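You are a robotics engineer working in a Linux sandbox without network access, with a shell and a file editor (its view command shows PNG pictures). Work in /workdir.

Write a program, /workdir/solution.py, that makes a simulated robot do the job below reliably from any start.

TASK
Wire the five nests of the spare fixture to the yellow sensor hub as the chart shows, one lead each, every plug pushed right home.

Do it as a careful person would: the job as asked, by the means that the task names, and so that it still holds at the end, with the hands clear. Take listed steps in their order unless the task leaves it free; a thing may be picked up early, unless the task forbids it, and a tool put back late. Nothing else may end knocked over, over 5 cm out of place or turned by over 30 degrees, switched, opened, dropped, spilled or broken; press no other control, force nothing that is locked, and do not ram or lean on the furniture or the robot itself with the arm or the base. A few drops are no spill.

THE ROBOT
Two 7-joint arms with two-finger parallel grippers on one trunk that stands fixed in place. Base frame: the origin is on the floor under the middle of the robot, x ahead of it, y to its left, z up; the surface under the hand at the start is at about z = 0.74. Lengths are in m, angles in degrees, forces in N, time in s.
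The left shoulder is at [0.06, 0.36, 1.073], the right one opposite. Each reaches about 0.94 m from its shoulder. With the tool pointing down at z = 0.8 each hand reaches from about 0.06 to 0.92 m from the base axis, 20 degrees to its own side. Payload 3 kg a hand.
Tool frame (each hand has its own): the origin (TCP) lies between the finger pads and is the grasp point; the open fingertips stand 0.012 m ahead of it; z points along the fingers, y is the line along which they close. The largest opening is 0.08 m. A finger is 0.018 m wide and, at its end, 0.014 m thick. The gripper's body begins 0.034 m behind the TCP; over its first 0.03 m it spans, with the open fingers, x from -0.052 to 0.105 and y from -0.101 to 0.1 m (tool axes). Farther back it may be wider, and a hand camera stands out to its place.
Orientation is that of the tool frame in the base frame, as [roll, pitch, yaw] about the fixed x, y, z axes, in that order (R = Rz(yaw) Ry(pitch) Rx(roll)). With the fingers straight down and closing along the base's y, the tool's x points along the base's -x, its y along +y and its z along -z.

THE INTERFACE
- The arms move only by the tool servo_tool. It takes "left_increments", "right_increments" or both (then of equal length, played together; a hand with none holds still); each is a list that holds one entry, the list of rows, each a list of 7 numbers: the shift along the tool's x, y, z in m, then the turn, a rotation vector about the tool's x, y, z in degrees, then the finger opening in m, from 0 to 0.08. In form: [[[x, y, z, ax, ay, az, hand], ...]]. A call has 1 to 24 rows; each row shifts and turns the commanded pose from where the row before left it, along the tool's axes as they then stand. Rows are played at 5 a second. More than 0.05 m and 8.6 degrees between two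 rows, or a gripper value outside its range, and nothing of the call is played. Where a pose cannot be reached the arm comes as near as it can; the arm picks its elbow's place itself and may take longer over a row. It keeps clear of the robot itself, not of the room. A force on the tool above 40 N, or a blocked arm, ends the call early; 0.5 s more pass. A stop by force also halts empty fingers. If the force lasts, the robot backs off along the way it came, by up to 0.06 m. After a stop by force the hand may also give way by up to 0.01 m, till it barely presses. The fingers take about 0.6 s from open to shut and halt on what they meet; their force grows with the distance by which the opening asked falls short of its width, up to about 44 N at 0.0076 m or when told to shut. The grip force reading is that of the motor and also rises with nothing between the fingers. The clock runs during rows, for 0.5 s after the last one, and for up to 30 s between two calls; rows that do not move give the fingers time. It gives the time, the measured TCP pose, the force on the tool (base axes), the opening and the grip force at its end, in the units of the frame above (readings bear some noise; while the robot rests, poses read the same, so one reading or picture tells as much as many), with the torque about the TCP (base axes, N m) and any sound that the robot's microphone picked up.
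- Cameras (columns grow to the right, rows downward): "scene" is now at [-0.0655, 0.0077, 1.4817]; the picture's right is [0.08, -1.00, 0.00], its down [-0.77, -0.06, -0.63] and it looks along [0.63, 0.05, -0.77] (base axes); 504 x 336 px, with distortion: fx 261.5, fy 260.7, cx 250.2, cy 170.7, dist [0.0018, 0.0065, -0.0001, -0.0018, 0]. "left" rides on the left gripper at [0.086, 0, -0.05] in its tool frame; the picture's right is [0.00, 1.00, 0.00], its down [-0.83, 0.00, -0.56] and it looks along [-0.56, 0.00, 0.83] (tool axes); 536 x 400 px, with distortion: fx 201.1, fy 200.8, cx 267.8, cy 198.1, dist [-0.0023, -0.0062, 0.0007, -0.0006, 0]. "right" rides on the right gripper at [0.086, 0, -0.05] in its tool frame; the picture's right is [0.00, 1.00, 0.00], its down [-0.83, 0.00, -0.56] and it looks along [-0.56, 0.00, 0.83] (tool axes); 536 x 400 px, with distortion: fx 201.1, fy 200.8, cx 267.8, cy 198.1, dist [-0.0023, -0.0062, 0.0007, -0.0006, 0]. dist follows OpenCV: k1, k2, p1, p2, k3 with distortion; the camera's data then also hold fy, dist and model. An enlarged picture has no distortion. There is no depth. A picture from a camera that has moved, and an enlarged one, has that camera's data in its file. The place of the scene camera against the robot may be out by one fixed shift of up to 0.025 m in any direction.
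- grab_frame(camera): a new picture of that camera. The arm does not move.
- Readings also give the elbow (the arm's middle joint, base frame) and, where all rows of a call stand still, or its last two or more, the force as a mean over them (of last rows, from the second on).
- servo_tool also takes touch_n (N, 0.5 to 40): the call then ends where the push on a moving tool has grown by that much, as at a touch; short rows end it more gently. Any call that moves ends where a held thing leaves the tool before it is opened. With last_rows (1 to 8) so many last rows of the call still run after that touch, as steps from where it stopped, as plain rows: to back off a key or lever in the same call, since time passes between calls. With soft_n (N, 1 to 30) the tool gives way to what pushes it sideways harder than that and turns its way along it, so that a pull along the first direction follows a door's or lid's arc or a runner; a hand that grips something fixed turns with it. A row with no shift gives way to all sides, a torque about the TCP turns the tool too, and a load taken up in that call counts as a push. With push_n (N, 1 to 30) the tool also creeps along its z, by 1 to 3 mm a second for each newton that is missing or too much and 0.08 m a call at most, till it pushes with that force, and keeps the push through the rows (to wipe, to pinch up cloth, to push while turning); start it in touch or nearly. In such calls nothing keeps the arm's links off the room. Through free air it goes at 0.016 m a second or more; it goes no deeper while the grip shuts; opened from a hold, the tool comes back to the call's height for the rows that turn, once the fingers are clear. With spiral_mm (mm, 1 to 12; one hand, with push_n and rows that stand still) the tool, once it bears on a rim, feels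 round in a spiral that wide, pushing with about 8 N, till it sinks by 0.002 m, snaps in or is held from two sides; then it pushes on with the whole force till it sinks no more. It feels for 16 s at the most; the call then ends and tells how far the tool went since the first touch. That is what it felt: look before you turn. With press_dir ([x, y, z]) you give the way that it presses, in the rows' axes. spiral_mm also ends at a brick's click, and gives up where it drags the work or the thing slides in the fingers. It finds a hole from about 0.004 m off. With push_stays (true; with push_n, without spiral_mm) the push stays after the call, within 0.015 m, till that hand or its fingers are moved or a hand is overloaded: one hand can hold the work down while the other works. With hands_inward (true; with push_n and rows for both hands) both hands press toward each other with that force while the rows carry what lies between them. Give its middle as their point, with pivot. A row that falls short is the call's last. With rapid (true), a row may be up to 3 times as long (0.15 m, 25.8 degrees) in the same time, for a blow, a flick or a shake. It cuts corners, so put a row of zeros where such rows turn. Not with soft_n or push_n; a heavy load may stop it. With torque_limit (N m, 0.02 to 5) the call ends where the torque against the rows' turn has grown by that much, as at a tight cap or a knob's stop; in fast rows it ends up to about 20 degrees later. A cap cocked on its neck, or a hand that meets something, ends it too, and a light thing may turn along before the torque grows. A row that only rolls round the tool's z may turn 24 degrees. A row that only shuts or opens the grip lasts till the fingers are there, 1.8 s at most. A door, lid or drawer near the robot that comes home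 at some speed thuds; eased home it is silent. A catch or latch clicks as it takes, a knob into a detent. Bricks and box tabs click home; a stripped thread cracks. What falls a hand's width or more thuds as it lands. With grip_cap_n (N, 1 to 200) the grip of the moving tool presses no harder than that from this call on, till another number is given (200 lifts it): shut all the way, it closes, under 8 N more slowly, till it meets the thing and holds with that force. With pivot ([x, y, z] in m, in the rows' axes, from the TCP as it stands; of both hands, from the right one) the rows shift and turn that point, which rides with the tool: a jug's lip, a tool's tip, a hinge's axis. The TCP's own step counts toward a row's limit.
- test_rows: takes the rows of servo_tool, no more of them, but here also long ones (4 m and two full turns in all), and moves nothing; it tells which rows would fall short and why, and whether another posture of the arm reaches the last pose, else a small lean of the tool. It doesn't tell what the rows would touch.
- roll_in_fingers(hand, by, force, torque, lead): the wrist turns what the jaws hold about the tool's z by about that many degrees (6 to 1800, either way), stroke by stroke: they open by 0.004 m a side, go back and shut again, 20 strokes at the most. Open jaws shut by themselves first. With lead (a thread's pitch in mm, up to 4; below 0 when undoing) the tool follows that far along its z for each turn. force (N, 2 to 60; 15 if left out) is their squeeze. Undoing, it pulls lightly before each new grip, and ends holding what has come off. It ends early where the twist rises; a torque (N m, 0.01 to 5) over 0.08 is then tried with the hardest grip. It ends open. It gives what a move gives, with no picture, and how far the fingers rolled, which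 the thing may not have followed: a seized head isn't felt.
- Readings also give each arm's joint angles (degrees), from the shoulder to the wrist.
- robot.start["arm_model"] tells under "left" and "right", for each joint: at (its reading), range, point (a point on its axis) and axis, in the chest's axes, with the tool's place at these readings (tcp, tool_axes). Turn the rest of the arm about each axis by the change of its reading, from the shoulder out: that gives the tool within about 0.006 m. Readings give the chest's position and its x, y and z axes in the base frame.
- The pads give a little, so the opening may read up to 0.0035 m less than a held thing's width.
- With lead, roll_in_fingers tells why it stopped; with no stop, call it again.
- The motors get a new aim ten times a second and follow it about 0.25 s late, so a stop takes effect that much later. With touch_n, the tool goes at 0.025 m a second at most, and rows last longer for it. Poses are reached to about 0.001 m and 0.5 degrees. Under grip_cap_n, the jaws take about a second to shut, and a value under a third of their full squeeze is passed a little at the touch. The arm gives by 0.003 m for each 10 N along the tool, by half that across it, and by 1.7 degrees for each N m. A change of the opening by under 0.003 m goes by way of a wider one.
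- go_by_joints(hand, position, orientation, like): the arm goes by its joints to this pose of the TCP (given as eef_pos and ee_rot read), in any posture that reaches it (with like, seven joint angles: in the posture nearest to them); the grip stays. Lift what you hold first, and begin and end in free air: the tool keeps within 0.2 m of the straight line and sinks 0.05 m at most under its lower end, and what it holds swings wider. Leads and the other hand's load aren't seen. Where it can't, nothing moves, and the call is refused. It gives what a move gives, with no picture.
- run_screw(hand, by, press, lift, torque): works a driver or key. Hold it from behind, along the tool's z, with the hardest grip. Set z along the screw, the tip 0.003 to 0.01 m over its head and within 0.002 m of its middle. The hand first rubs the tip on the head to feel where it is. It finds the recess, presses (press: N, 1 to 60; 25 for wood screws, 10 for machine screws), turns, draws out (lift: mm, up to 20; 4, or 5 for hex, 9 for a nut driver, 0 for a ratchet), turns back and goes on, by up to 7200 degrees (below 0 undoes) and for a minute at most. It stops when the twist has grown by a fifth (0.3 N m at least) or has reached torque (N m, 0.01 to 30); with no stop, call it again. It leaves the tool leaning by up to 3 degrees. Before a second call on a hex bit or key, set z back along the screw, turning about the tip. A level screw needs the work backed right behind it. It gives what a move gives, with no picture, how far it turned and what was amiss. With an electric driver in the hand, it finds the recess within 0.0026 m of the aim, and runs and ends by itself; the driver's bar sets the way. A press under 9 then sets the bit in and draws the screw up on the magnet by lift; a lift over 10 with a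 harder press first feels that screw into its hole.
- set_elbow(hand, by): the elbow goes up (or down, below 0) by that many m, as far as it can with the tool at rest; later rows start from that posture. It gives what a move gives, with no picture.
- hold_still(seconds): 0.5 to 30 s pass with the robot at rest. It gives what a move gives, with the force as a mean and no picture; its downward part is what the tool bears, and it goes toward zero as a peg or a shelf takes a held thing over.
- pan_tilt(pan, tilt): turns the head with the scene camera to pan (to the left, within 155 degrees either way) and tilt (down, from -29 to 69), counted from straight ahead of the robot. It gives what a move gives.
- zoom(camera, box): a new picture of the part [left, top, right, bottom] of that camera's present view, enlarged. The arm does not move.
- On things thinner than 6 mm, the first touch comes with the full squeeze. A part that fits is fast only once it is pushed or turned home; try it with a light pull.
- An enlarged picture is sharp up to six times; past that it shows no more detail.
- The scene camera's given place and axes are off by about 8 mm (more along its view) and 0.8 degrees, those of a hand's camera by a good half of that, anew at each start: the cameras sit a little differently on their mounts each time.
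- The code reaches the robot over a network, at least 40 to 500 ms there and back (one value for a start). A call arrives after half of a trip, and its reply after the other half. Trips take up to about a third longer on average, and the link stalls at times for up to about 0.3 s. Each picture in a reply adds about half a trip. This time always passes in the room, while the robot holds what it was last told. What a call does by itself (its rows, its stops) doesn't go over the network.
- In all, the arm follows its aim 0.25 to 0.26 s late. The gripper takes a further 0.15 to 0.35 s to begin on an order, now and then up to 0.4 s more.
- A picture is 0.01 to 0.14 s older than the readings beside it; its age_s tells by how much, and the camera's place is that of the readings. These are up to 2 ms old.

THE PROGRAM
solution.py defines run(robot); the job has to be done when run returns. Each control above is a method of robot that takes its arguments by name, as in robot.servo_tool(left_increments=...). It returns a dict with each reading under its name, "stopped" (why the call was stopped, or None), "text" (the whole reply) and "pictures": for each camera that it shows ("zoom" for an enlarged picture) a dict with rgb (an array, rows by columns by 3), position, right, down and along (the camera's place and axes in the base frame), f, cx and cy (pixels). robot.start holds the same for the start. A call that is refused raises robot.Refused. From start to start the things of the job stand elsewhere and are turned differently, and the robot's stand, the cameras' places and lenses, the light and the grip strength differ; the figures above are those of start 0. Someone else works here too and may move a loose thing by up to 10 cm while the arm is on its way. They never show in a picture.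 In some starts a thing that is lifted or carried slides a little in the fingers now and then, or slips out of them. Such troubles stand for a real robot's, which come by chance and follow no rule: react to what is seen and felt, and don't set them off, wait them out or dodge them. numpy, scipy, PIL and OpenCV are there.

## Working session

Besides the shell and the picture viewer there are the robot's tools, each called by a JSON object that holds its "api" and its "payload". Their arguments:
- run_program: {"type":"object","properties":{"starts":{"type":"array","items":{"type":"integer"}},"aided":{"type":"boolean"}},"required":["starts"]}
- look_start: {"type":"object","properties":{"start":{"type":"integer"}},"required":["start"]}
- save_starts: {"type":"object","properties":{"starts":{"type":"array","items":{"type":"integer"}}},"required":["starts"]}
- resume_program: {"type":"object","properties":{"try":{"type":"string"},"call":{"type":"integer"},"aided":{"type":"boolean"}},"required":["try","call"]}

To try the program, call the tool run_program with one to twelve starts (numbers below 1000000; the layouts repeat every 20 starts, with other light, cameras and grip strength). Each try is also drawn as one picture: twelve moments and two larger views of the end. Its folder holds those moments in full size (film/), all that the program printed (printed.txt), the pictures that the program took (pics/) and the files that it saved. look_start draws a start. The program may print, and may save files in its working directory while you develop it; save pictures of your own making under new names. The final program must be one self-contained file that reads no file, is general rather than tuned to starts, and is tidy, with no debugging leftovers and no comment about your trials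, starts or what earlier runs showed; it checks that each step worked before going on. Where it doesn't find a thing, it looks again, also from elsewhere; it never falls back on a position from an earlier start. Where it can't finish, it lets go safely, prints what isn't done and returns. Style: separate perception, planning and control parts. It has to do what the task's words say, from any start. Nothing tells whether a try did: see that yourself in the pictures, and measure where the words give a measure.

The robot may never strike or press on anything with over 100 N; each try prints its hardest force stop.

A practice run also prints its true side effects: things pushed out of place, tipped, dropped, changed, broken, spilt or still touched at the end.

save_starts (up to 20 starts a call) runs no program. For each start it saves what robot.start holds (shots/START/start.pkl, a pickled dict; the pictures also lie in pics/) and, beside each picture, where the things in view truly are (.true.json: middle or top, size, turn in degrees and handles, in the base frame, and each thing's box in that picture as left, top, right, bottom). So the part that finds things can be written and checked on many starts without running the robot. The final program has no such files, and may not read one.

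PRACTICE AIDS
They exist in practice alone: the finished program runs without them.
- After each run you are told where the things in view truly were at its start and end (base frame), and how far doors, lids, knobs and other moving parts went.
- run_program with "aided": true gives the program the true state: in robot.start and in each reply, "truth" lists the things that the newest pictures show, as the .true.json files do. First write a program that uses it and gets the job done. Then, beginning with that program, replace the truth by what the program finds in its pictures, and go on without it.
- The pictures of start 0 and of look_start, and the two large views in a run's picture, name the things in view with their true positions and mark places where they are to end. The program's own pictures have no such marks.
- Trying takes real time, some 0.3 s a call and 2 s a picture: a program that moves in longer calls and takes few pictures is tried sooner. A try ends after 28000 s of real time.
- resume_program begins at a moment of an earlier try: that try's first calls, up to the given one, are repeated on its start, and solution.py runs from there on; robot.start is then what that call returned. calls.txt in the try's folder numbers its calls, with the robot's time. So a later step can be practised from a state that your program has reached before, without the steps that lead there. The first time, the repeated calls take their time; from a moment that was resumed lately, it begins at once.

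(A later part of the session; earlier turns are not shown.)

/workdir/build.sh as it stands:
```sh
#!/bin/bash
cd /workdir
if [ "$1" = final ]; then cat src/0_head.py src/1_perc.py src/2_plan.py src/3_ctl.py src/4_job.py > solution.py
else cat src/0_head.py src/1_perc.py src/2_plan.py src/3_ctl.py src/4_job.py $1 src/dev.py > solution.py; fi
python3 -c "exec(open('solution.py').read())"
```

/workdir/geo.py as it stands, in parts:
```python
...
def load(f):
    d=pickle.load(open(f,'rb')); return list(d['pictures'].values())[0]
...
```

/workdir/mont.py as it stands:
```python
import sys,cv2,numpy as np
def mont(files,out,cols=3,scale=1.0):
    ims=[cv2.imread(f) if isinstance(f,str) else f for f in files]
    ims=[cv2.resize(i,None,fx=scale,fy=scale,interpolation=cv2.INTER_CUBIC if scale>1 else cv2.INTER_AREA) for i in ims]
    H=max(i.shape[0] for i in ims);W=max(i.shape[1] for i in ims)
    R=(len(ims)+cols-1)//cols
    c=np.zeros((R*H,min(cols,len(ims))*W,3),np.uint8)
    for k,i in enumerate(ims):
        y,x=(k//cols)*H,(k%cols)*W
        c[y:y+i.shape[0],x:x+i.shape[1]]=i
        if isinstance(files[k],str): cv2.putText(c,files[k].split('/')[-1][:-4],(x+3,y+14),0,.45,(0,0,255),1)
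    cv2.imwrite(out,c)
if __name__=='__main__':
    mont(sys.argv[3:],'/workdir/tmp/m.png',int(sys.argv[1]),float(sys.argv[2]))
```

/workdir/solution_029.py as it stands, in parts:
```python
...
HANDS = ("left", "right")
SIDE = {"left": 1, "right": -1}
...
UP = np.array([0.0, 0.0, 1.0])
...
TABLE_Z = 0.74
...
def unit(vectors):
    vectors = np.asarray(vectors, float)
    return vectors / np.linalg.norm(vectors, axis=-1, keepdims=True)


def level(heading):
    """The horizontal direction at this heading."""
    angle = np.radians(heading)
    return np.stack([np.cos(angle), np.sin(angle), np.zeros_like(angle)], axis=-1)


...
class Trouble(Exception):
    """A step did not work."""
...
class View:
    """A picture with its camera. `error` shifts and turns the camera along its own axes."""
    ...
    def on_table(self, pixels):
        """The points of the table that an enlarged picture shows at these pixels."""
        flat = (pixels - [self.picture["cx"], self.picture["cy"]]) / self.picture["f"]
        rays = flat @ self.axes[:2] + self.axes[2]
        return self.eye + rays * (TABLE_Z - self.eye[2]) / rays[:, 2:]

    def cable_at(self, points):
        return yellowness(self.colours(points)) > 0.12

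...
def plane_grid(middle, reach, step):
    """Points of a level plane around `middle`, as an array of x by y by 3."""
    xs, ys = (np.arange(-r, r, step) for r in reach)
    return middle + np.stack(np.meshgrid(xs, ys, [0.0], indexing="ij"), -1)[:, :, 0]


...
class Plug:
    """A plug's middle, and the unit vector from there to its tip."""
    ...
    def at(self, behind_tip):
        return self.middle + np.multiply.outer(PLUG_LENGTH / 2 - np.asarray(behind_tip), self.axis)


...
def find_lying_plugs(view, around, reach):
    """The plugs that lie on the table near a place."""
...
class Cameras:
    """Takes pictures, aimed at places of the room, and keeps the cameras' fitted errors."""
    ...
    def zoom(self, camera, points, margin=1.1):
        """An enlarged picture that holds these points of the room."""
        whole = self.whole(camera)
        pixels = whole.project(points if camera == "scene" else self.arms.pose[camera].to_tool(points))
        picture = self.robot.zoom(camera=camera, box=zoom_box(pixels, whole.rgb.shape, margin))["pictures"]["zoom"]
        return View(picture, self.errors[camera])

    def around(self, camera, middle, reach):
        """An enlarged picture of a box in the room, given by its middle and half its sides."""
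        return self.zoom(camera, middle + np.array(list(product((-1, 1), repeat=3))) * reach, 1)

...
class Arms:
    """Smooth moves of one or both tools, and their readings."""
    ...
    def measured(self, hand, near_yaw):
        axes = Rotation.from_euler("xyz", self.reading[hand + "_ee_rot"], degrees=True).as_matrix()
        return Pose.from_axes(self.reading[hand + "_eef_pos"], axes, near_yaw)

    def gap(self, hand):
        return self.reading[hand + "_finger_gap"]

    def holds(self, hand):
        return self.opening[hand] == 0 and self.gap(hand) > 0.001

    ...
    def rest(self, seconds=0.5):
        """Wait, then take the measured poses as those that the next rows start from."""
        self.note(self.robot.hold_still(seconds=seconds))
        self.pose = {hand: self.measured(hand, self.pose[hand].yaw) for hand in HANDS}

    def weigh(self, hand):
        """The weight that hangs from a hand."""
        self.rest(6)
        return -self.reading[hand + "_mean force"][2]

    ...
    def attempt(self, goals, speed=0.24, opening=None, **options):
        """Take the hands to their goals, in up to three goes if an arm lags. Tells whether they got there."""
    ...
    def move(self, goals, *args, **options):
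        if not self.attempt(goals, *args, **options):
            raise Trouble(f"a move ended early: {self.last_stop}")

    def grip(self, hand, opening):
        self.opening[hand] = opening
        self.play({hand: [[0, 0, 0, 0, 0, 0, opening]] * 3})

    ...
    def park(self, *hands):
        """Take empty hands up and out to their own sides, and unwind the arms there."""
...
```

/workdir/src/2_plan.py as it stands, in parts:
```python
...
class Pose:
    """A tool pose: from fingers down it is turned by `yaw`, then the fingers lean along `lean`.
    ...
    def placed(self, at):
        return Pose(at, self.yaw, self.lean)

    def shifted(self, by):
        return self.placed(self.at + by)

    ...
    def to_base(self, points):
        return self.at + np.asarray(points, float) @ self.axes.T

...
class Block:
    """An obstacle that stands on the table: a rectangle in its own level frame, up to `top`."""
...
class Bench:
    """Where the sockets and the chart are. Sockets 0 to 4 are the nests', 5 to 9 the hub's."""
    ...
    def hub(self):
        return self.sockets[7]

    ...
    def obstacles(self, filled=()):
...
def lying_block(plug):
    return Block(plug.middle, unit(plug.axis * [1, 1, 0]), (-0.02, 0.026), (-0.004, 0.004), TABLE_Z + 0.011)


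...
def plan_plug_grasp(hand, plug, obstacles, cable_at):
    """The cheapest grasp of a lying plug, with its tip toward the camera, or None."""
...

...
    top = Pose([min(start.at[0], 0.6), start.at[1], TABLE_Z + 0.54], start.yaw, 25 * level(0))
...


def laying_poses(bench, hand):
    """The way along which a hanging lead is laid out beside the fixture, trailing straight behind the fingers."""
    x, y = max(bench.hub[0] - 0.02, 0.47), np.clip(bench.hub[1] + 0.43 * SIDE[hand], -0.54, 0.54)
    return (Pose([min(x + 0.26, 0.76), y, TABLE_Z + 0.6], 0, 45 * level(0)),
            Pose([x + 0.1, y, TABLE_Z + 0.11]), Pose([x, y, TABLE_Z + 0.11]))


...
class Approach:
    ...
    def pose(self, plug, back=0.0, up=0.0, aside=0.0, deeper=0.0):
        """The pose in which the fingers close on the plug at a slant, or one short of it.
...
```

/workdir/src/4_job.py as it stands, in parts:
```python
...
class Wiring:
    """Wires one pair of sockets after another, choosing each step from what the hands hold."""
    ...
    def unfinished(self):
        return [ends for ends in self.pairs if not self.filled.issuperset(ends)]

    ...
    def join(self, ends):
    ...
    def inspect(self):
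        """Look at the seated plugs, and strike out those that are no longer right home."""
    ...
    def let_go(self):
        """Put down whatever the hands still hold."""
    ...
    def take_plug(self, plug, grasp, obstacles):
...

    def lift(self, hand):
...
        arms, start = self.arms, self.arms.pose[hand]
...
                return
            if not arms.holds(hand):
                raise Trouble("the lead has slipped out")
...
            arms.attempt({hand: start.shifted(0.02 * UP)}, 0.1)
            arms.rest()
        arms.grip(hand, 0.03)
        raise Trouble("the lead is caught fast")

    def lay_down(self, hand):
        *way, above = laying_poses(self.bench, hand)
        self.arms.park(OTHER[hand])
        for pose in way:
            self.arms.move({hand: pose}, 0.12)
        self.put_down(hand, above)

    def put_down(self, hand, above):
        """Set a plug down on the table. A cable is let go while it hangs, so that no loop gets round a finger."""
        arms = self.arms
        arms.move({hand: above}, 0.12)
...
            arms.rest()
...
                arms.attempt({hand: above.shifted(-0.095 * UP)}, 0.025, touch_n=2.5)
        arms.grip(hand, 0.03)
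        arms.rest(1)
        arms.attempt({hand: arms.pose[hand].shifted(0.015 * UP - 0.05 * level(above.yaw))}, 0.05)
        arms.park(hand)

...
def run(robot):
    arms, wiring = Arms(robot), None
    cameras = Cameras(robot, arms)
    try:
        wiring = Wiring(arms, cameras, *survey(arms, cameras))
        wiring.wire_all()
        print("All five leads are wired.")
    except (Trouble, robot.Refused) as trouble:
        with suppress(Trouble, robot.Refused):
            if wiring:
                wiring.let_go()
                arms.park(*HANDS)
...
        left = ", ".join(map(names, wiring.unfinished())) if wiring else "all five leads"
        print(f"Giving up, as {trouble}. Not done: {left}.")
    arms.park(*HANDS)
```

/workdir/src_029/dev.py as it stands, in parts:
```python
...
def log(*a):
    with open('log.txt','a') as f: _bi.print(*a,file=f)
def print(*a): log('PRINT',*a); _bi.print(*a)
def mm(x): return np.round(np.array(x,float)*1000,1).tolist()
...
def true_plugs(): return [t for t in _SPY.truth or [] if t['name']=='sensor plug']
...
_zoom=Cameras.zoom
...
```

View /workdir/tmp/m.png

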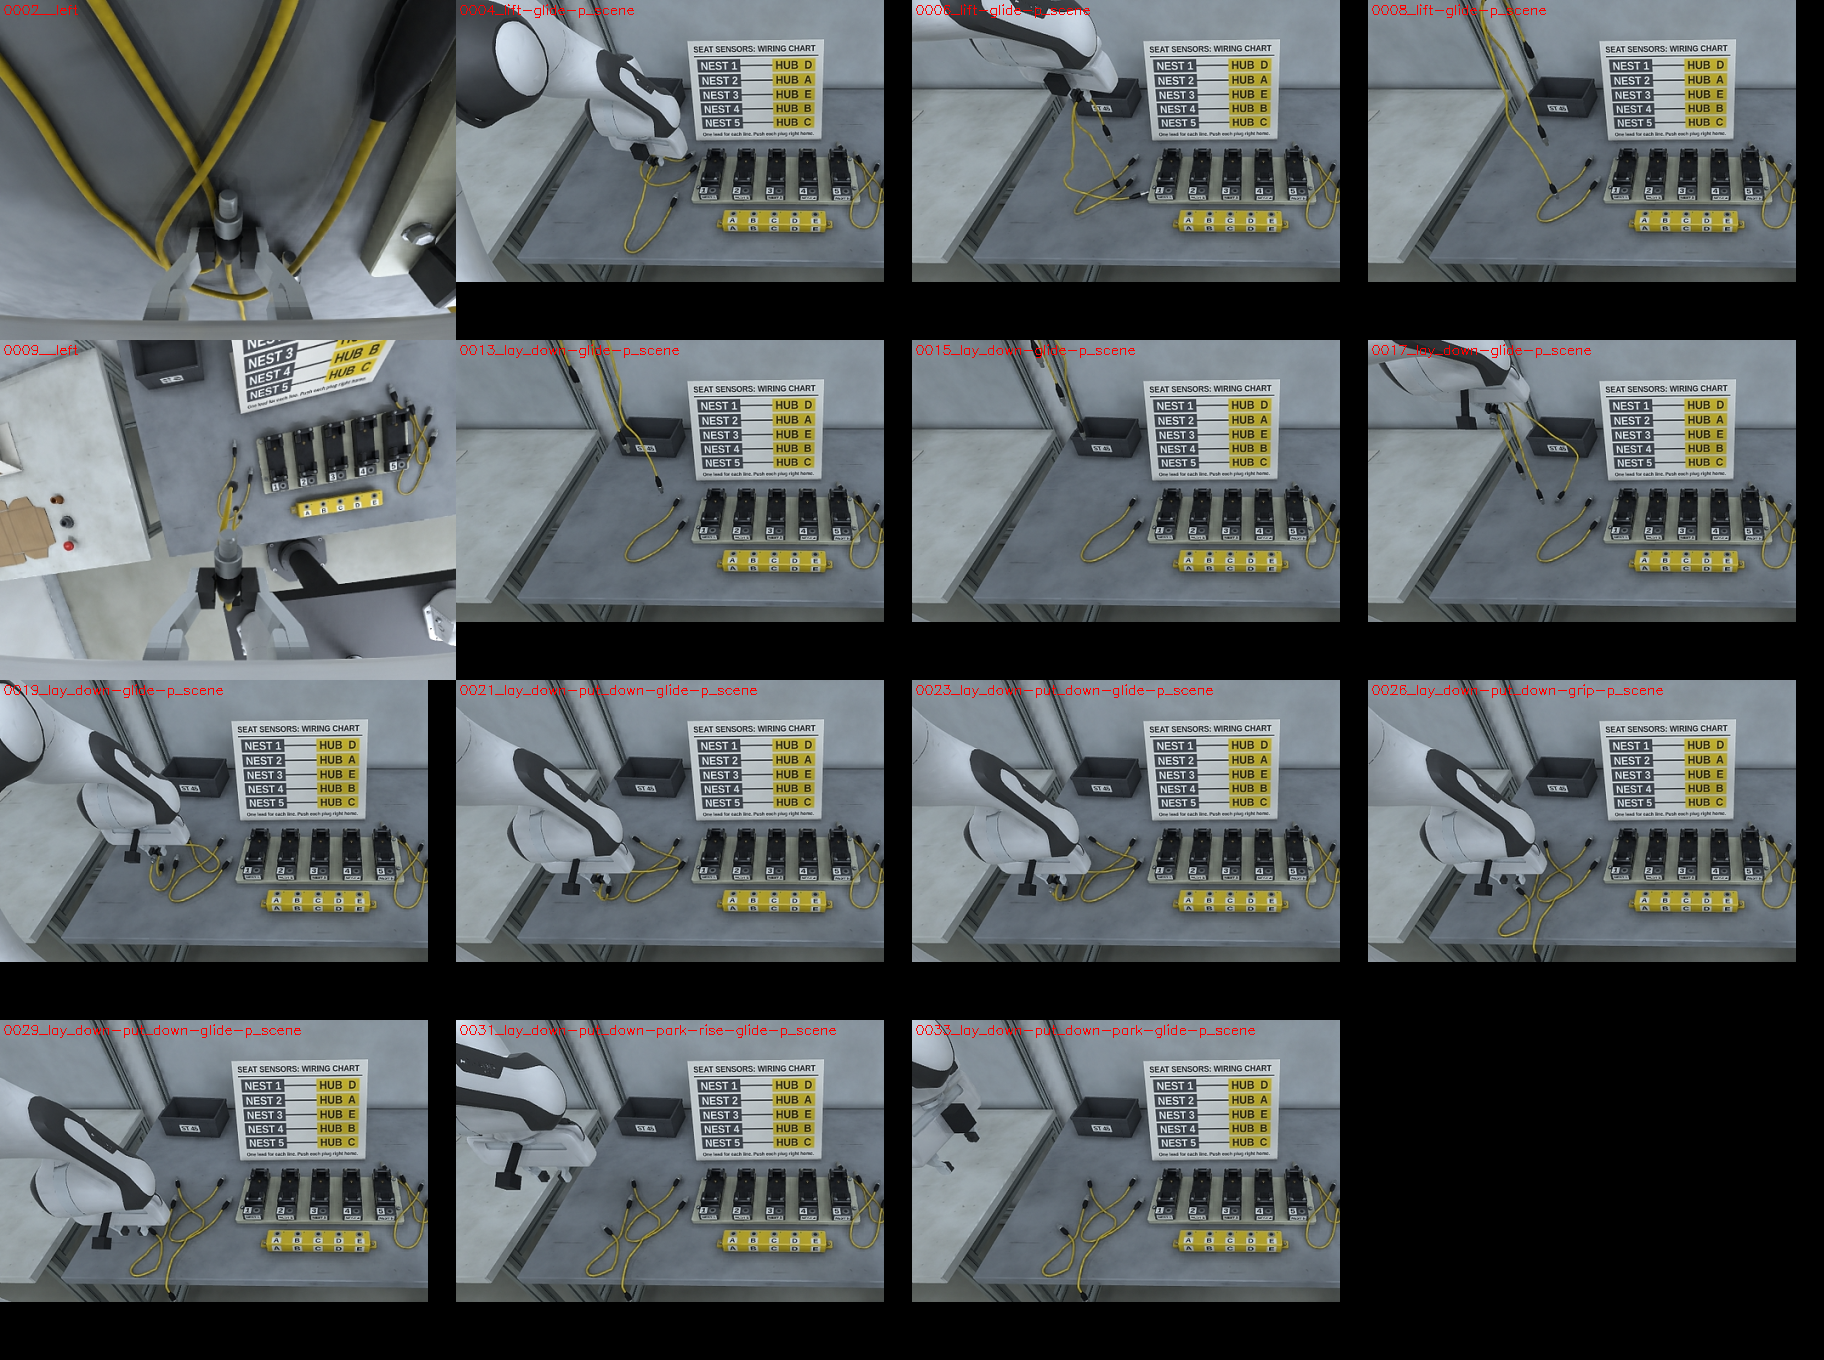

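```bash
cd /workdir && python3 - <<'E'
import re
p='src/4_job.py'; s=open(p).read()
old=s[s.index('    def lift(self, hand):'):s.index('    def lay_down(self, hand):')]
new='''    def lift(self, hand):
        """Raise a lead till it hangs free. One that is held back whichever way it is raised is put back."""
        arms, start = self.arms, self.arms.pose[hand]
        straight, round_the_edge = lifting_ways(self.bench, start)
        for way in (straight, straight, round_the_edge):
            if all(arms.attempt({hand: goal}, 0.1, touch_n=5) for goal in way):
                return
            if not arms.holds(hand):
                raise Trouble("the lead has slipped out")
            for height in (0.1, 0.02):
                if arms.pose[hand].at[2] > start.at[2] + height or height < 0.1:
                    arms.attempt({hand: start.shifted(height * UP)}, 0.1)
            arms.rest()
        arms.grip(hand, 0.03)
        raise Trouble("the lead is caught fast")

'''
new=new.replace('''            for height in (0.1, 0.02):
                if arms.pose[hand].at[2] > start.at[2] + height or height < 0.1:
                    arms.attempt({hand: start.shifted(height * UP)}, 0.1)
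''','''            if arms.pose[hand].at[2] > way[0].at[2] - 0.005:
                arms.attempt({hand: way[0]}, 0.1)
            arms.attempt({hand: start.shifted(0.02 * UP)}, 0.1)
''')
s=s.replace(old,new)
s=s.replace('''        arms = self.arms
        arms.move({hand: above}, 0.12)
        if arms.gap(hand) > 0.008:
            arms.attempt({hand: above.shifted(-0.095 * UP)}, 0.025, touch_n=2.5)
''','''        arms = self.arms
        arms.move({hand: above}, 0.12)
        for _ in range(4):
            arms.rest()
            if arms.gap(hand) > 0.008 and arms.pose[hand].at[2] > TABLE_Z + 0.045:
                arms.attempt({hand: above.shifted(-0.095 * UP)}, 0.025, touch_n=2.5)
''')
s=s.replace('''        left = ", ".join(map(names, wiring.unfinished())) if wiring else "all five leads"
        print(f"Giving up, as {trouble}. Not done: {left}.")
        with suppress(Trouble, robot.Refused):
            if wiring:
                wiring.let_go()
''','''        with suppress(Trouble, robot.Refused):
            if wiring:
                wiring.let_go()
                arms.park(*HANDS)
                wiring.inspect()
        left = ", ".join(map(names, wiring.unfinished())) if wiring else "all five leads"
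        print(f"Giving up, as {trouble}. Not done: {left}.")
''')
open(p,'w').write(s)
p='src/2_plan.py'; s=open(p).read()
s=s.replace('''def laying_poses(bench, hand):''','''def lifting_ways(bench, start):
    """Two ways to raise a lead: straight up, and outside the table's near edge, which a hanging plug hooks under."""
    clear = start.shifted(0.1 * UP)
    top = Pose([min(start.at[0], 0.6), start.at[1], TABLE_Z + 0.54], start.yaw, 25 * level(0))
    outside = np.array([max(bench.hub[0] - 0.2, 0.25), start.at[1], TABLE_Z])
    return (clear, top), (clear, start.placed(outside + 0.3 * UP), start.placed(outside + 0.58 * UP), top)


def laying_poses(bench, hand):''')
open(p,'w').write(s)
E
cat > src/x7.py <<'E'

def _bench(x,y):
    S=np.array([[x+.085,y-.01+.093*k,.774] for k in(2,1,0,-1,-2)]+[[x,y+.054*k,.774] for k in(2,1,0,-1,-2)])
    return Bench(S,np.array([[x+.36,y+.2,.74],[x+.36,y-.15,.74]]))
def _old_put_down(self,hand,above):
    arms=self.arms
    arms.move({hand:above},0.12)
    arms.attempt({hand:above.shifted(-0.001*UP)},0.025)
    arms.grip(hand,0.03); arms.rest(1)
    arms.attempt({hand:arms.pose[hand].shifted(0.015*UP-0.05*level(above.yaw))},0.05)
    arms.park(hand)
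def run(robot):
    A=Arms(robot); A.rest()
    h=min(HANDS,key=A.gap); A.opening[h]=0; A.pose[h]=A.measured(h,-60*SIDE[h])
    robot.start={**robot.start,'pictures':{c:robot.grab_frame(camera=c)['pictures'][c] for c in('left','right','scene')}}
    C=Cameras(robot,A)
    W=Wiring(A,C,_bench(.533,.02),[])
    def look(t):
        robot.zoom(camera='scene',box=[20,50,350,270]); log('TRUE',t,[x['centre'] for x in true_plugs() if x['centre'][1]>.1])
    W.lift(h); log('W',A.weigh(h))
    pd=Wiring.put_down; Wiring.put_down=_old_put_down; W.lay_down(h); Wiring.put_down=pd
    look('laid')
    t=min(true_plugs(),key=lambda t:np.linalg.norm(np.array(t['centre'])-[.763,.472,.748]))
    plug=Plug(np.array(t['centre']),level(t['yaw']+90)); obst=W.bench.obstacles()
    W.missed+=[plug.middle]*3
    W.take_plug(plug,plan_plug_grasp(h,plug,obst,lambda p:np.zeros(len(p))),obst)
    att=A.attempt
    def a(*x,**k):
        r=att(*x,**k)
        if not r: log('STOPPED',mm(A.pose[h].at),A.reading[h+'_wrist_force'])
        if not r or A.pose[h].at[0]<.4: look('move')
        return r
    A.attempt=a
    W.lift(h); look('up'); log('W',A.weigh(h))
E
./build.sh src/x7.py
cat > t28.py <<'E'
import glob,json,re,sys,numpy as np,cv2
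exec(open('solution_029.py').read())
for run_ in sorted(glob.glob('runs/030_start*')+glob.glob('runs/029_start*')):
    for j in sorted(glob.glob(run_+'/pics/*_zoom.json'),key=lambda f:int(f.split('/')[-1].split('_')[0])):
        c=json.load(open(j))
        if abs(c['position'][2]-.902)>.012 or abs(c['along'][2]+.83)>.12: continue
        c['rgb']=cv2.imread(j[:-5]+'.png')[:,:,::-1].copy(); v=View(c)
        mid=v.on_table(np.array([[c['rgb'].shape[1]/2,c['rgb'].shape[0]/2]]))[0]
        pos=np.array(c['position']); al=unit(np.array(c['along'])*[1,1,0]); around=pos+al*.086; around[2]=.747
        if abs(around[1])<.1 and around[0]<.5: continue
        hand='left' if around[1]>0 else 'right'
        seen=find_lying_plugs(v,around,(.06,.06))
        out=[]
        for n in seen:
            ob=[Block(np.zeros(3),level(0),(0,0),(0,0),0)]+[lying_block(o) for o in seen if o is not n]
            g=plan_plug_grasp(hand,n,ob,v.cable_at)
            if g:
                sw=plane_grid(np.array([0,0,.009]),(.011,g.opening/2+.016),.002).reshape(-1,3)
                out.append((round(g.cost,2),round(60*v.cable_at(g.pose.to_base(sw)).mean(),2)))
        if out: print(run_[5:],j.split('/')[-1][:-10],hand,sorted(out),flush=True)
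E
(timeout 560 python3 t28.py > tmp/t28.txt 2>&1 &) ; cat runs/030_start202/pics/058_zoom.json | head -c 600
```

```text
{"position": [0.7544, 0.3428, 0.9019], "right": [-0.0476, -0.9989, -0.0024], "down": [-0.8255, 0.038, 0.563], "along": [-0.5624, 0.0288, -0.8264], "f": 520.8, "cx": 286.6, "cy": 292.1, "age_s": 0.03}
```

{"api": "resume_program", "payload": {"try": "030_start202", "call": 52, "aided": true}}

```text
start 202: the program ran to its end; ended at 267 s after 45 calls; force stops 0; side effects: sw lead b is still touched; picture: runs/033_start202/film.png
truly, at the start (base frame, m): sensor lead middle [0.71, 0.384, 0.743]; sensor plug middle [0.866, 0.414, 0.747], turned -81.0 degrees; sensor plug middle [0.812, 0.37, 0.747], turned -81.0 degrees; sensor lead middle [0.503, 0.33, 0.743]; sensor plug middle [0.662, 0.347, 0.747], turned -89.0 degrees; sensor plug middle [0.602, 0.31, 0.747], turned -89.0 degrees; sensor lead middle [0.664, 0.337, 0.748]; sensor plug middle [0.811, 0.293, 0.747], turned -104.0 degrees; sensor plug middle [0.745, 0.272, 0.747], turned -104.0 degrees; sensor lead middle [0.701, -0.253, 0.743]; sensor plug middle [0.842, -0.184, 0.747], turned -74.0 degrees; sensor plug middle [0.794, -0.235, 0.747], turned -74.0 degrees; sensor lead middle [0.604, -0.237, 0.747]; sensor plug middle [0.753, -0.289, 0.747], turned -113.0 degrees; sensor plug middle [0.684, -0.299, 0.747], turned -113.0 degrees
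truly, at the end (base frame, m): sensor lead middle [0.516, 0.482, 0.747]; sensor plug middle [0.672, 0.462, 0.748], turned -82.0 degrees; sensor plug middle [0.589, 0.519, 0.748], turned -51.0 degrees; sensor lead middle [0.556, 0.437, 1.072]; sensor plug middle [0.553, 0.442, 0.839], turned 107.0 degrees; sensor plug middle [0.612, 0.471, 1.279], turned -65.0 degrees; sensor lead middle [0.608, 0.378, 0.745]; sensor plug middle [0.765, 0.33, 0.748], turned -103.0 degrees; sensor plug middle [0.665, 0.297, 0.748], turned -111.0 degrees; sensor lead middle [0.701, -0.253, 0.743]; sensor plug middle [0.842, -0.184, 0.747], turned -74.0 degrees; sensor plug middle [0.794, -0.235, 0.747], turned -74.0 degrees; sensor lead middle [0.604, -0.237, 0.747]; sensor plug middle [0.753, -0.289, 0.747], turned -113.0 degrees; sensor plug middle [0.684, -0.299, 0.747], turned -113.0 degrees
```

```bash
cd /workdir && R=$(ls runs | tail -1) && echo $R && cat runs/$R/log.txt | cut -c1-230 | tail -60 && python3 mont.py 4 .85 $(ls runs/$R/p/*.png | tail -n +4); awk '{k=$1; if(k!=p){printf "\n%s ",k; p=k}; printf "%s:%s%s ",$2,$4,$5}' tmp/t28.txt | sed 's/np.float64//g'
```

```text
033_start202
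#5 t114.9 lift/glide {'touch_n': 5} L11 [653,347,853] F[0,-1,-1] g14.7 J[6,25,-5,118,3,35,-192]
#6 t125.2 lift/glide {'touch_n': 5} L22 [627,347,1066] F[0,0,-1] g14.6 J[6,-2,-4,125,0,43,-189]
#7 t135.6 lift/glide {'touch_n': 5} L22 [601,347,1280] F[0,0,-1] g14.7 J[9,-17,-6,115,-3,57,-187]
 WEIGH left 0.84
W 0.84
#9 t143.5 lay_down/park/glide  R2 [450,-500,1100] F[0,0,-1] g80.0 J[-6,-25,-11,139,-5,65,-104]
#10 t149.0 lay_down/glide  L24 [680,399,1310] F[0,0,-1] g15.0 J[-1,-7,-2,105,2,47,-100]
#11 t154.6 lay_down/glide  L24 [759,451,1340] F[0,-1,-1] g15.0 J[-4,4,-4,91,9,40,-13]
#12 t159.8 lay_down/glide  L22 [687,450,1095] F[-1,0,-1] g15.0 J[-4,3,-4,117,6,36,-12]
#13 t165.0 lay_down/glide  L22 [614,450,850] F[1,0,-1] g15.0 J[-4,22,-4,125,3,32,-11]
#14 t167.6 lay_down/_old_put_down/glide  L9 [515,449,850] F[-1,0,0] g15.3 J[-5,10,-5,144,2,24,-12]
#15 t168.8 lay_down/_old_put_down/glide  L2 [514,449,849] F[0,0,-1] g15.3 J[-5,10,-5,144,2,24,-12]
#16 t170.5 lay_down/_old_put_down/grip  L3 [514,449,849] F[0,-1,-1] g30.3 J[-5,10,-5,144,2,24,-12]
#18 t175.2 lay_down/_old_put_down/glide  L11 [465,449,864] F[0,0,-1] g30.3 J[-5,1,-6,154,0,24,-12]
#19 t177.4 lay_down/_old_put_down/park/rise/glide  L7 [464,448,1030] F[0,0,0] g30.3 J[-6,-20,-6,146,-2,53,-10]
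#20 t183.5 lay_down/_old_put_down/park/glide  L23 [450,500,1100] F[0,0,0] g80.2 J[6,-26,-23,139,-11,66,-100]
TRUE laid [[0.672, 0.462, 0.748], [0.589, 0.519, 0.748], [0.39, 0.406, 0.686], [0.763, 0.471, 0.748], [0.765, 0.33, 0.748], [0.665, 0.297, 0.748]]
#22 t188.1 take_plug/glide  L16 [756,467,1022] F[0,0,0] g80.2 J[6,31,-19,83,10,67,-168]
#23 t190.4 take_plug/glide  L8 [757,467,852] F[0,-1,0] g80.2 J[4,43,-16,88,14,49,-171]
 LYING 0025 1 of 1 ['[755, 468] h26 err[-6.3, -2.3, -1.3]']
#26 t194.0 take_plug/close_on_table/glide  L2 [749,465,812] F[0,1,0] g27.8 J[4,46,-15,90,15,45,-171]
#27 t195.5 take_plug/close_on_table/glide  L4 [750,465,774] F[0,0,-1] g27.8 J[4,51,-15,88,17,42,-172]
#29 t199.8 take_plug/close_on_table/glide {'touch_n': 3} L11 [749,465,758] F[0,1,-1] g27.8 J[3,52,-14,88,17,41,-173]
#31 t204.0 take_plug/close_on_table/glide {'touch_n': 3} L11 [750,465,754] F[0,0,0] g27.8 J[3,53,-14,87,17,41,-172]
#32 t205.5 take_plug/close_on_table/grip  L3 [750,465,754] F[0,0,0] g14.2 J[3,53,-14,87,17,41,-172]
#34 t212.0 lift/a/glide {'touch_n': 5} L11 [750,466,853] F[-1,0,-1] g14.2 J[5,42,-16,90,14,49,-171]
#35 t222.6 lift/a/glide {'touch_n': 5} L23 [674,466,1061] F[-3,0,-4] g14.1 J[10,8,-21,113,7,47,-169]
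   TEXT stopped in row 22 (left hand): touch
STOPPED [675.5, 466.4, 1062.1] [0.3, 0.4, -0.4]
TRUE move [[0.672, 0.462, 0.748], [0.589, 0.519, 0.748], [0.398, 0.425, 0.707], [0.689, 0.473, 1.059], [0.765, 0.33, 0.748], [0.665, 0.297, 0.748]]
#38 t229.6 lift/a/glide  L23 [749,465,853] F[0,0,-1] g14.2 J[4,42,-16,90,14,49,-170]
#39 t232.2 lift/a/glide  L9 [749,465,773] F[0,0,-1] g14.2 J[3,51,-14,88,16,43,-172]
#41 t237.8 lift/a/glide {'touch_n': 5} L9 [750,465,854] F[0,0,0] g14.1 J[4,42,-15,90,13,48,-170]
#42 t248.7 lift/a/glide {'touch_n': 5} L23 [674,465,1067] F[0,0,0] g14.1 J[8,7,-19,113,6,46,-168]
#43 t259.5 lift/a/glide {'touch_n': 5} L23 [598,465,1279] F[0,0,0] g14.1 J[10,-17,-20,113,-1,57,-163]
TRUE up [[0.672, 0.462, 0.748], [0.589, 0.519, 0.748], [0.541, 0.444, 0.84], [0.612, 0.471, 1.279], [0.765, 0.33, 0.748], [0.665, 0.297, 0.748]]
 WEIGH left 0.4
W 0.4
END 266.6

029_start200 059:[((0.0),(0.0))] 087:[((0.0),(0.0)), 241:[((0.0),(0.0))] 441:[((3.69),(1.76))] 452:[((0.0),(0.0))] 593:[((0.0),(0.0))] 735:[((0.0),(0.0)), 798:[((0.0),(0.0))] 
029_start203 057:[((0.0),(0.0))] 218:[((0.53),(0.0))] 371:[((0.0),(0.0))] 552:[((0.0),(0.0))] 695:[((0.0),(0.0))] 
029_start205 059:[((0.0),(0.0))] 242:[((0.0),(0.0))] 388:[((0.0),(0.0)), 532:[((0.0),(0.0))] 680:[((0.0),(0.0)), 
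029_start206 059:[((0.0),(0.0)), 221:[((0.0),(0.0)), 370:[((0.0),(0.0))] 558:[((0.0),(0.0)), 697:[((0.0),(0.0)), 
029_start207 058:[((0.0),(0.0)), 219:[((0.0),(0.0)), 368:[((0.0),(0.0))] 536:[((0.0),(0.0)), 736:[((0.0),(0.0))] 
029_start210 054:[((0.0),(0.0))] 225:[((0.0),(0.0))] 372:[((0.0),(0.0))] 594:[((0.0),(0.0))] 614:[((0.0),(0.0))] 623:[((0.0),(0.0))] 818:[((0.0),(0.0))] 828:[((0.0),(0.0)), 
029_start211 063:[((0.0),(0.0)), 232:[((0.0),(0.0))] 381:[((0.0),(0.0))] 524:[((0.0),(0.0))] 666:[((0.0),(0.0))] 
029_start212 060:[((0.0),(0.0))] 223:[((0.0),(0.0)), 369:[((0.0),(0.0))] 510:[((0.0),(0.0)), 650:[(4.0,(5.09))] 
029_start213 059:[((0.0),(0.0))] 220:[((0.0),(0.0))] 366:[((0.58),(0.18))] 507:[((0.0),(0.0)), 648:[((0.0),(0.0))] 
029_start214 059:[((0.0),(0.0))] 223:[((0.0),(0.0))] 368:[((0.0),(0.0))] 513:[((0.0),(0.0))] 653:[((0.0),(0.0))] 
029_start215 063:[((0.0),(0.0)), 227:[((0.0),(0.0))] 376:[((0.0),(0.0))] 516:[((0.0),(0.0)), 666:[((0.0),(0.0))] 
029_start217 058:[((0.0),(0.0))] 218:[((0.0),(0.0))] 364:[((0.0),(0.0))] 523:[((0.0),(0.0)), 666:[((0.0),(0.0))] 
030_start201 058:[((0.0),(0.0))] 087:[((0.0),(0.0)), 241:[((0.0),(0.0)), 408:[((0.0),(0.0))] 575:[((0.0),(0.0)), 714:[((0.0),(0.0))] 
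030_start202 058:[((2.47),(2.22))] 103:[((0.0),(0.0))] 256:[((0.0),(0.0))] 400:[((0.0),(0.0))] 552:[((0.0),(0.0))] 585:[((0.78),(0.0)), 
030_start204 063:[((0.0),(0.0))] 226:[((0.0),(0.0))] 371:[((0.0),(0.0))] 512:[(4.0,(37.09))] 522:[((0.0),(0.0)), 673:[((0.0),(0.0))] 
030_start208 059:[((0.0),(0.0))] 219:[((0.0),(0.0))] 378:[(4.0,(4.91)), 522:[((0.0),(0.0))] 674:[((0.0),(0.0))] 
030_start209 058:[((0.0),(0.0))] 234:[((0.0),(0.0)), 380:[((0.0),(0.0))] 525:[((0.0),(0.0))] 667:[((0.0),(0.0)), 
030_start216 062:[((0.0),(0.0)), 269:[((0.0),(0.0))] 320:[((0.0),(0.0))] 460:[((0.0),(0.0))] 719:[((0.4),(0.0))] 926:[((0.0),(0.0))] 
030_start218 056:[((0.0),(0.0))] 105:[((0.0),(0.0)), 256:[((0.0),(0.0)), 404:[((0.0),(0.0))] 441:[((0.0),(0.0)), 643:[((0.0),(0.0)), 824:[((0.0),(0.0)), 964:[((0.0),(0.0))] 
030_start219 053:[((0.0),(0.0))] 213:[((0.0),(0.0))] 359:[((0.0),(0.0))] 501:[((0.4),(0.0))] 641:[((0.0),(0.0)), 
030_start220 059:[((0.2),(0.0))] 219:[((0.0),(0.0))] 368:[((0.0),(0.0))] 510:[((0.0),(0.0))] 654:[((0.0),(0.0)), 665:[((3.71),(2.31))] 730:[((0.0),(0.0))] 
030_start223 060:[((0.0),(0.0)), 237:[((0.0),(0.0))] 383:[((0.0),(0.0))] 525:[((0.0),(0.0))] 754:[((0.0),(0.0))] 
030_start227 056:[((0.0),(0.0))] 081:[((0.0),(0.0))] 239:[((0.0),(0.0)), 387:[((0.0),(0.0))] 529:[((0.0),(0.0))] 715:[((0.0),(0.0)), 
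030_start230 055:[((0.0),(0.0))] 218:[((0.0),(0.0))] 363:[((0.0),(0.0))] 509:[((0.0),(0.0))] 651:[((0.0),(0.0))] 668:[((0.18),(0.18))] 
```

View /workdir/tmp/m.png

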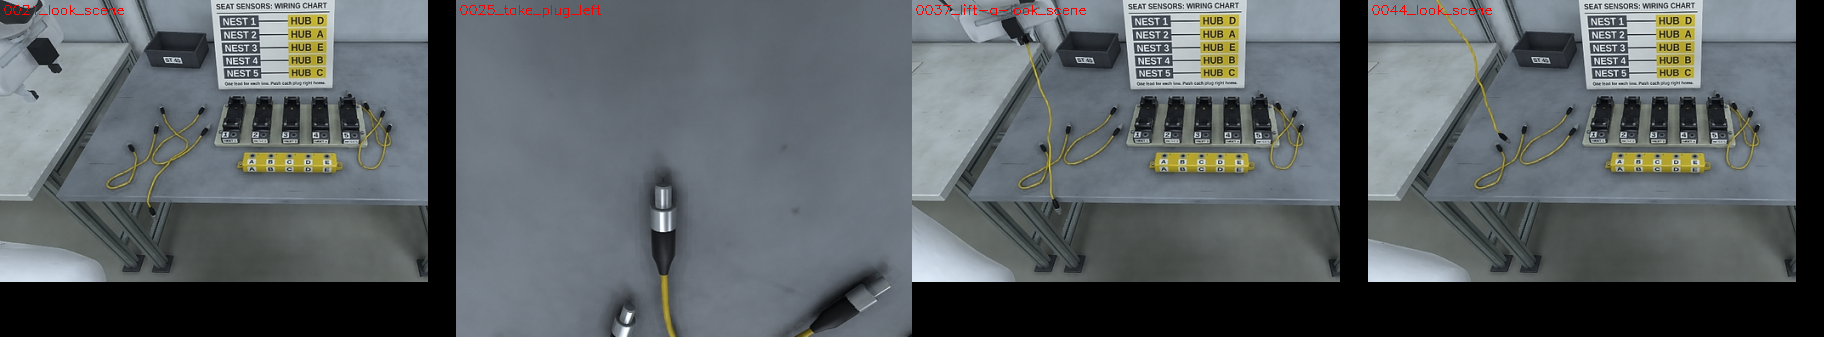

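```bash
cd /workdir && ./build.sh final && cp solution.py solution_034.py && diff solution_029.py solution.py; for r in runs/029_start* runs/030_start*; do echo "$r $(tail -1 $r/calls.txt | cut -d' ' -f2) $(stat -c %y $r/pics/000_scene.png | cut -c12-19) $(stat -c %y $r/calls.txt | cut -c12-19) $(stat -c %y $r/film.png | cut -c12-19)"; done; stat -c %y solution_029.py; awk 'length>120' solution.py
```

```text
763a764,771
> def lifting_ways(bench, start):
>     """Two ways to raise a lead: straight up, and outside the table's near edge, which a hanging plug hooks under."""
>     clear = start.shifted(0.1 * UP)
>     top = Pose([min(start.at[0], 0.6), start.at[1], TABLE_Z + 0.54], start.yaw, 25 * level(0))
>     outside = np.array([max(bench.hub[0] - 0.2, 0.25), start.at[1], TABLE_Z])
>     return (clear, top), (clear, start.placed(outside + 0.3 * UP), start.placed(outside + 0.58 * UP), top)
> 
> 
1342c1350
<         """Raise a lead till it hangs free. One that is caught fast is put back."""
---
>         """Raise a lead till it hangs free. One that is held back whichever way it is raised is put back."""
1344,1351c1352,1363
<         top = Pose([min(start.at[0], 0.6), start.at[1], TABLE_Z + 0.54], start.yaw, 25 * level(0))
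<         for goal in (start.shifted(0.1 * UP), top):
<             if not arms.attempt({hand: goal}, 0.1, touch_n=5):
<                 if not arms.holds(hand):
<                     raise Trouble("the lead has slipped out")
<                 arms.attempt({hand: start.shifted(0.02 * UP)}, 0.1)
<                 arms.grip(hand, 0.03)
<                 raise Trouble("the lead is caught fast")
---
>         straight, round_the_edge = lifting_ways(self.bench, start)
>         for way in (straight, straight, round_the_edge):
>             if all(arms.attempt({hand: goal}, 0.1, touch_n=5) for goal in way):
>                 return
>             if not arms.holds(hand):
>                 raise Trouble("the lead has slipped out")
>             if arms.pose[hand].at[2] > way[0].at[2] - 0.005:
>                 arms.attempt({hand: way[0]}, 0.1)
>             arms.attempt({hand: start.shifted(0.02 * UP)}, 0.1)
>             arms.rest()
>         arms.grip(hand, 0.03)
>         raise Trouble("the lead is caught fast")
1364,1365c1376,1379
<         if arms.gap(hand) > 0.008:
<             arms.attempt({hand: above.shifted(-0.095 * UP)}, 0.025, touch_n=2.5)
---
>         for _ in range(4):
>             arms.rest()
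>             if arms.gap(hand) > 0.008 and arms.pose[hand].at[2] > TABLE_Z + 0.045:
>                 arms.attempt({hand: above.shifted(-0.095 * UP)}, 0.025, touch_n=2.5)
1578,1579d1591
<         left = ", ".join(map(names, wiring.unfinished())) if wiring else "all five leads"
<         print(f"Giving up, as {trouble}. Not done: {left}.")
1582a1595,1598
>                 arms.park(*HANDS)
>                 wiring.inspect()
>         left = ", ".join(map(names, wiring.unfinished())) if wiring else "all five leads"
>         print(f"Giving up, as {trouble}. Not done: {left}.")
runs/029_start200 1842.0 00:00:00 00:00:00 00:00:00
runs/029_start203 1509.0 00:00:00 00:00:00 00:00:00
runs/029_start205 1820.5 00:00:00 00:00:00 00:00:00
runs/029_start206 1599.6 00:00:00 00:00:00 00:00:00
runs/029_start207 1953.2 00:00:00 00:00:00 00:00:00
runs/029_start210 1775.9 00:00:00 00:00:00 00:00:00
runs/029_start211 1705.8 00:00:00 00:00:00 00:00:00
runs/029_start212 1598.0 00:00:00 00:00:00 00:00:00
runs/029_start213 1516.7 00:00:00 00:00:00 00:00:00
runs/029_start214 1544.2 00:00:00 00:00:00 00:00:00
runs/029_start215 1479.8 00:00:00 00:00:00 00:00:00
runs/029_start217 1507.4 00:00:00 00:00:00 00:00:00
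runs/030_start201 1555.4 00:00:00 00:00:00 00:00:00
runs/030_start202 2693.8 00:00:00 00:00:00 00:00:00
runs/030_start204 1677.5 00:00:00 00:00:00 00:00:00
runs/030_start208 1619.2 00:00:00 00:00:00 00:00:00
runs/030_start209 1603.7 00:00:00 00:00:00 00:00:00
runs/030_start216 2177.2 00:00:00 00:00:00 00:00:00
runs/030_start218 2172.7 00:00:00 00:00:00 00:00:00
runs/030_start219 1418.5 00:00:00 00:00:00 00:00:00
runs/030_start220 1907.2 00:00:00 00:00:00 00:00:00
runs/030_start223 1890.1 00:00:00 00:00:00 00:00:00
runs/030_start227 1750.1 00:00:00 00:00:00 00:00:00
runs/030_start230 1579.0 00:00:00 00:00:00 00:00:00
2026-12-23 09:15:13.831620105 +0000
```

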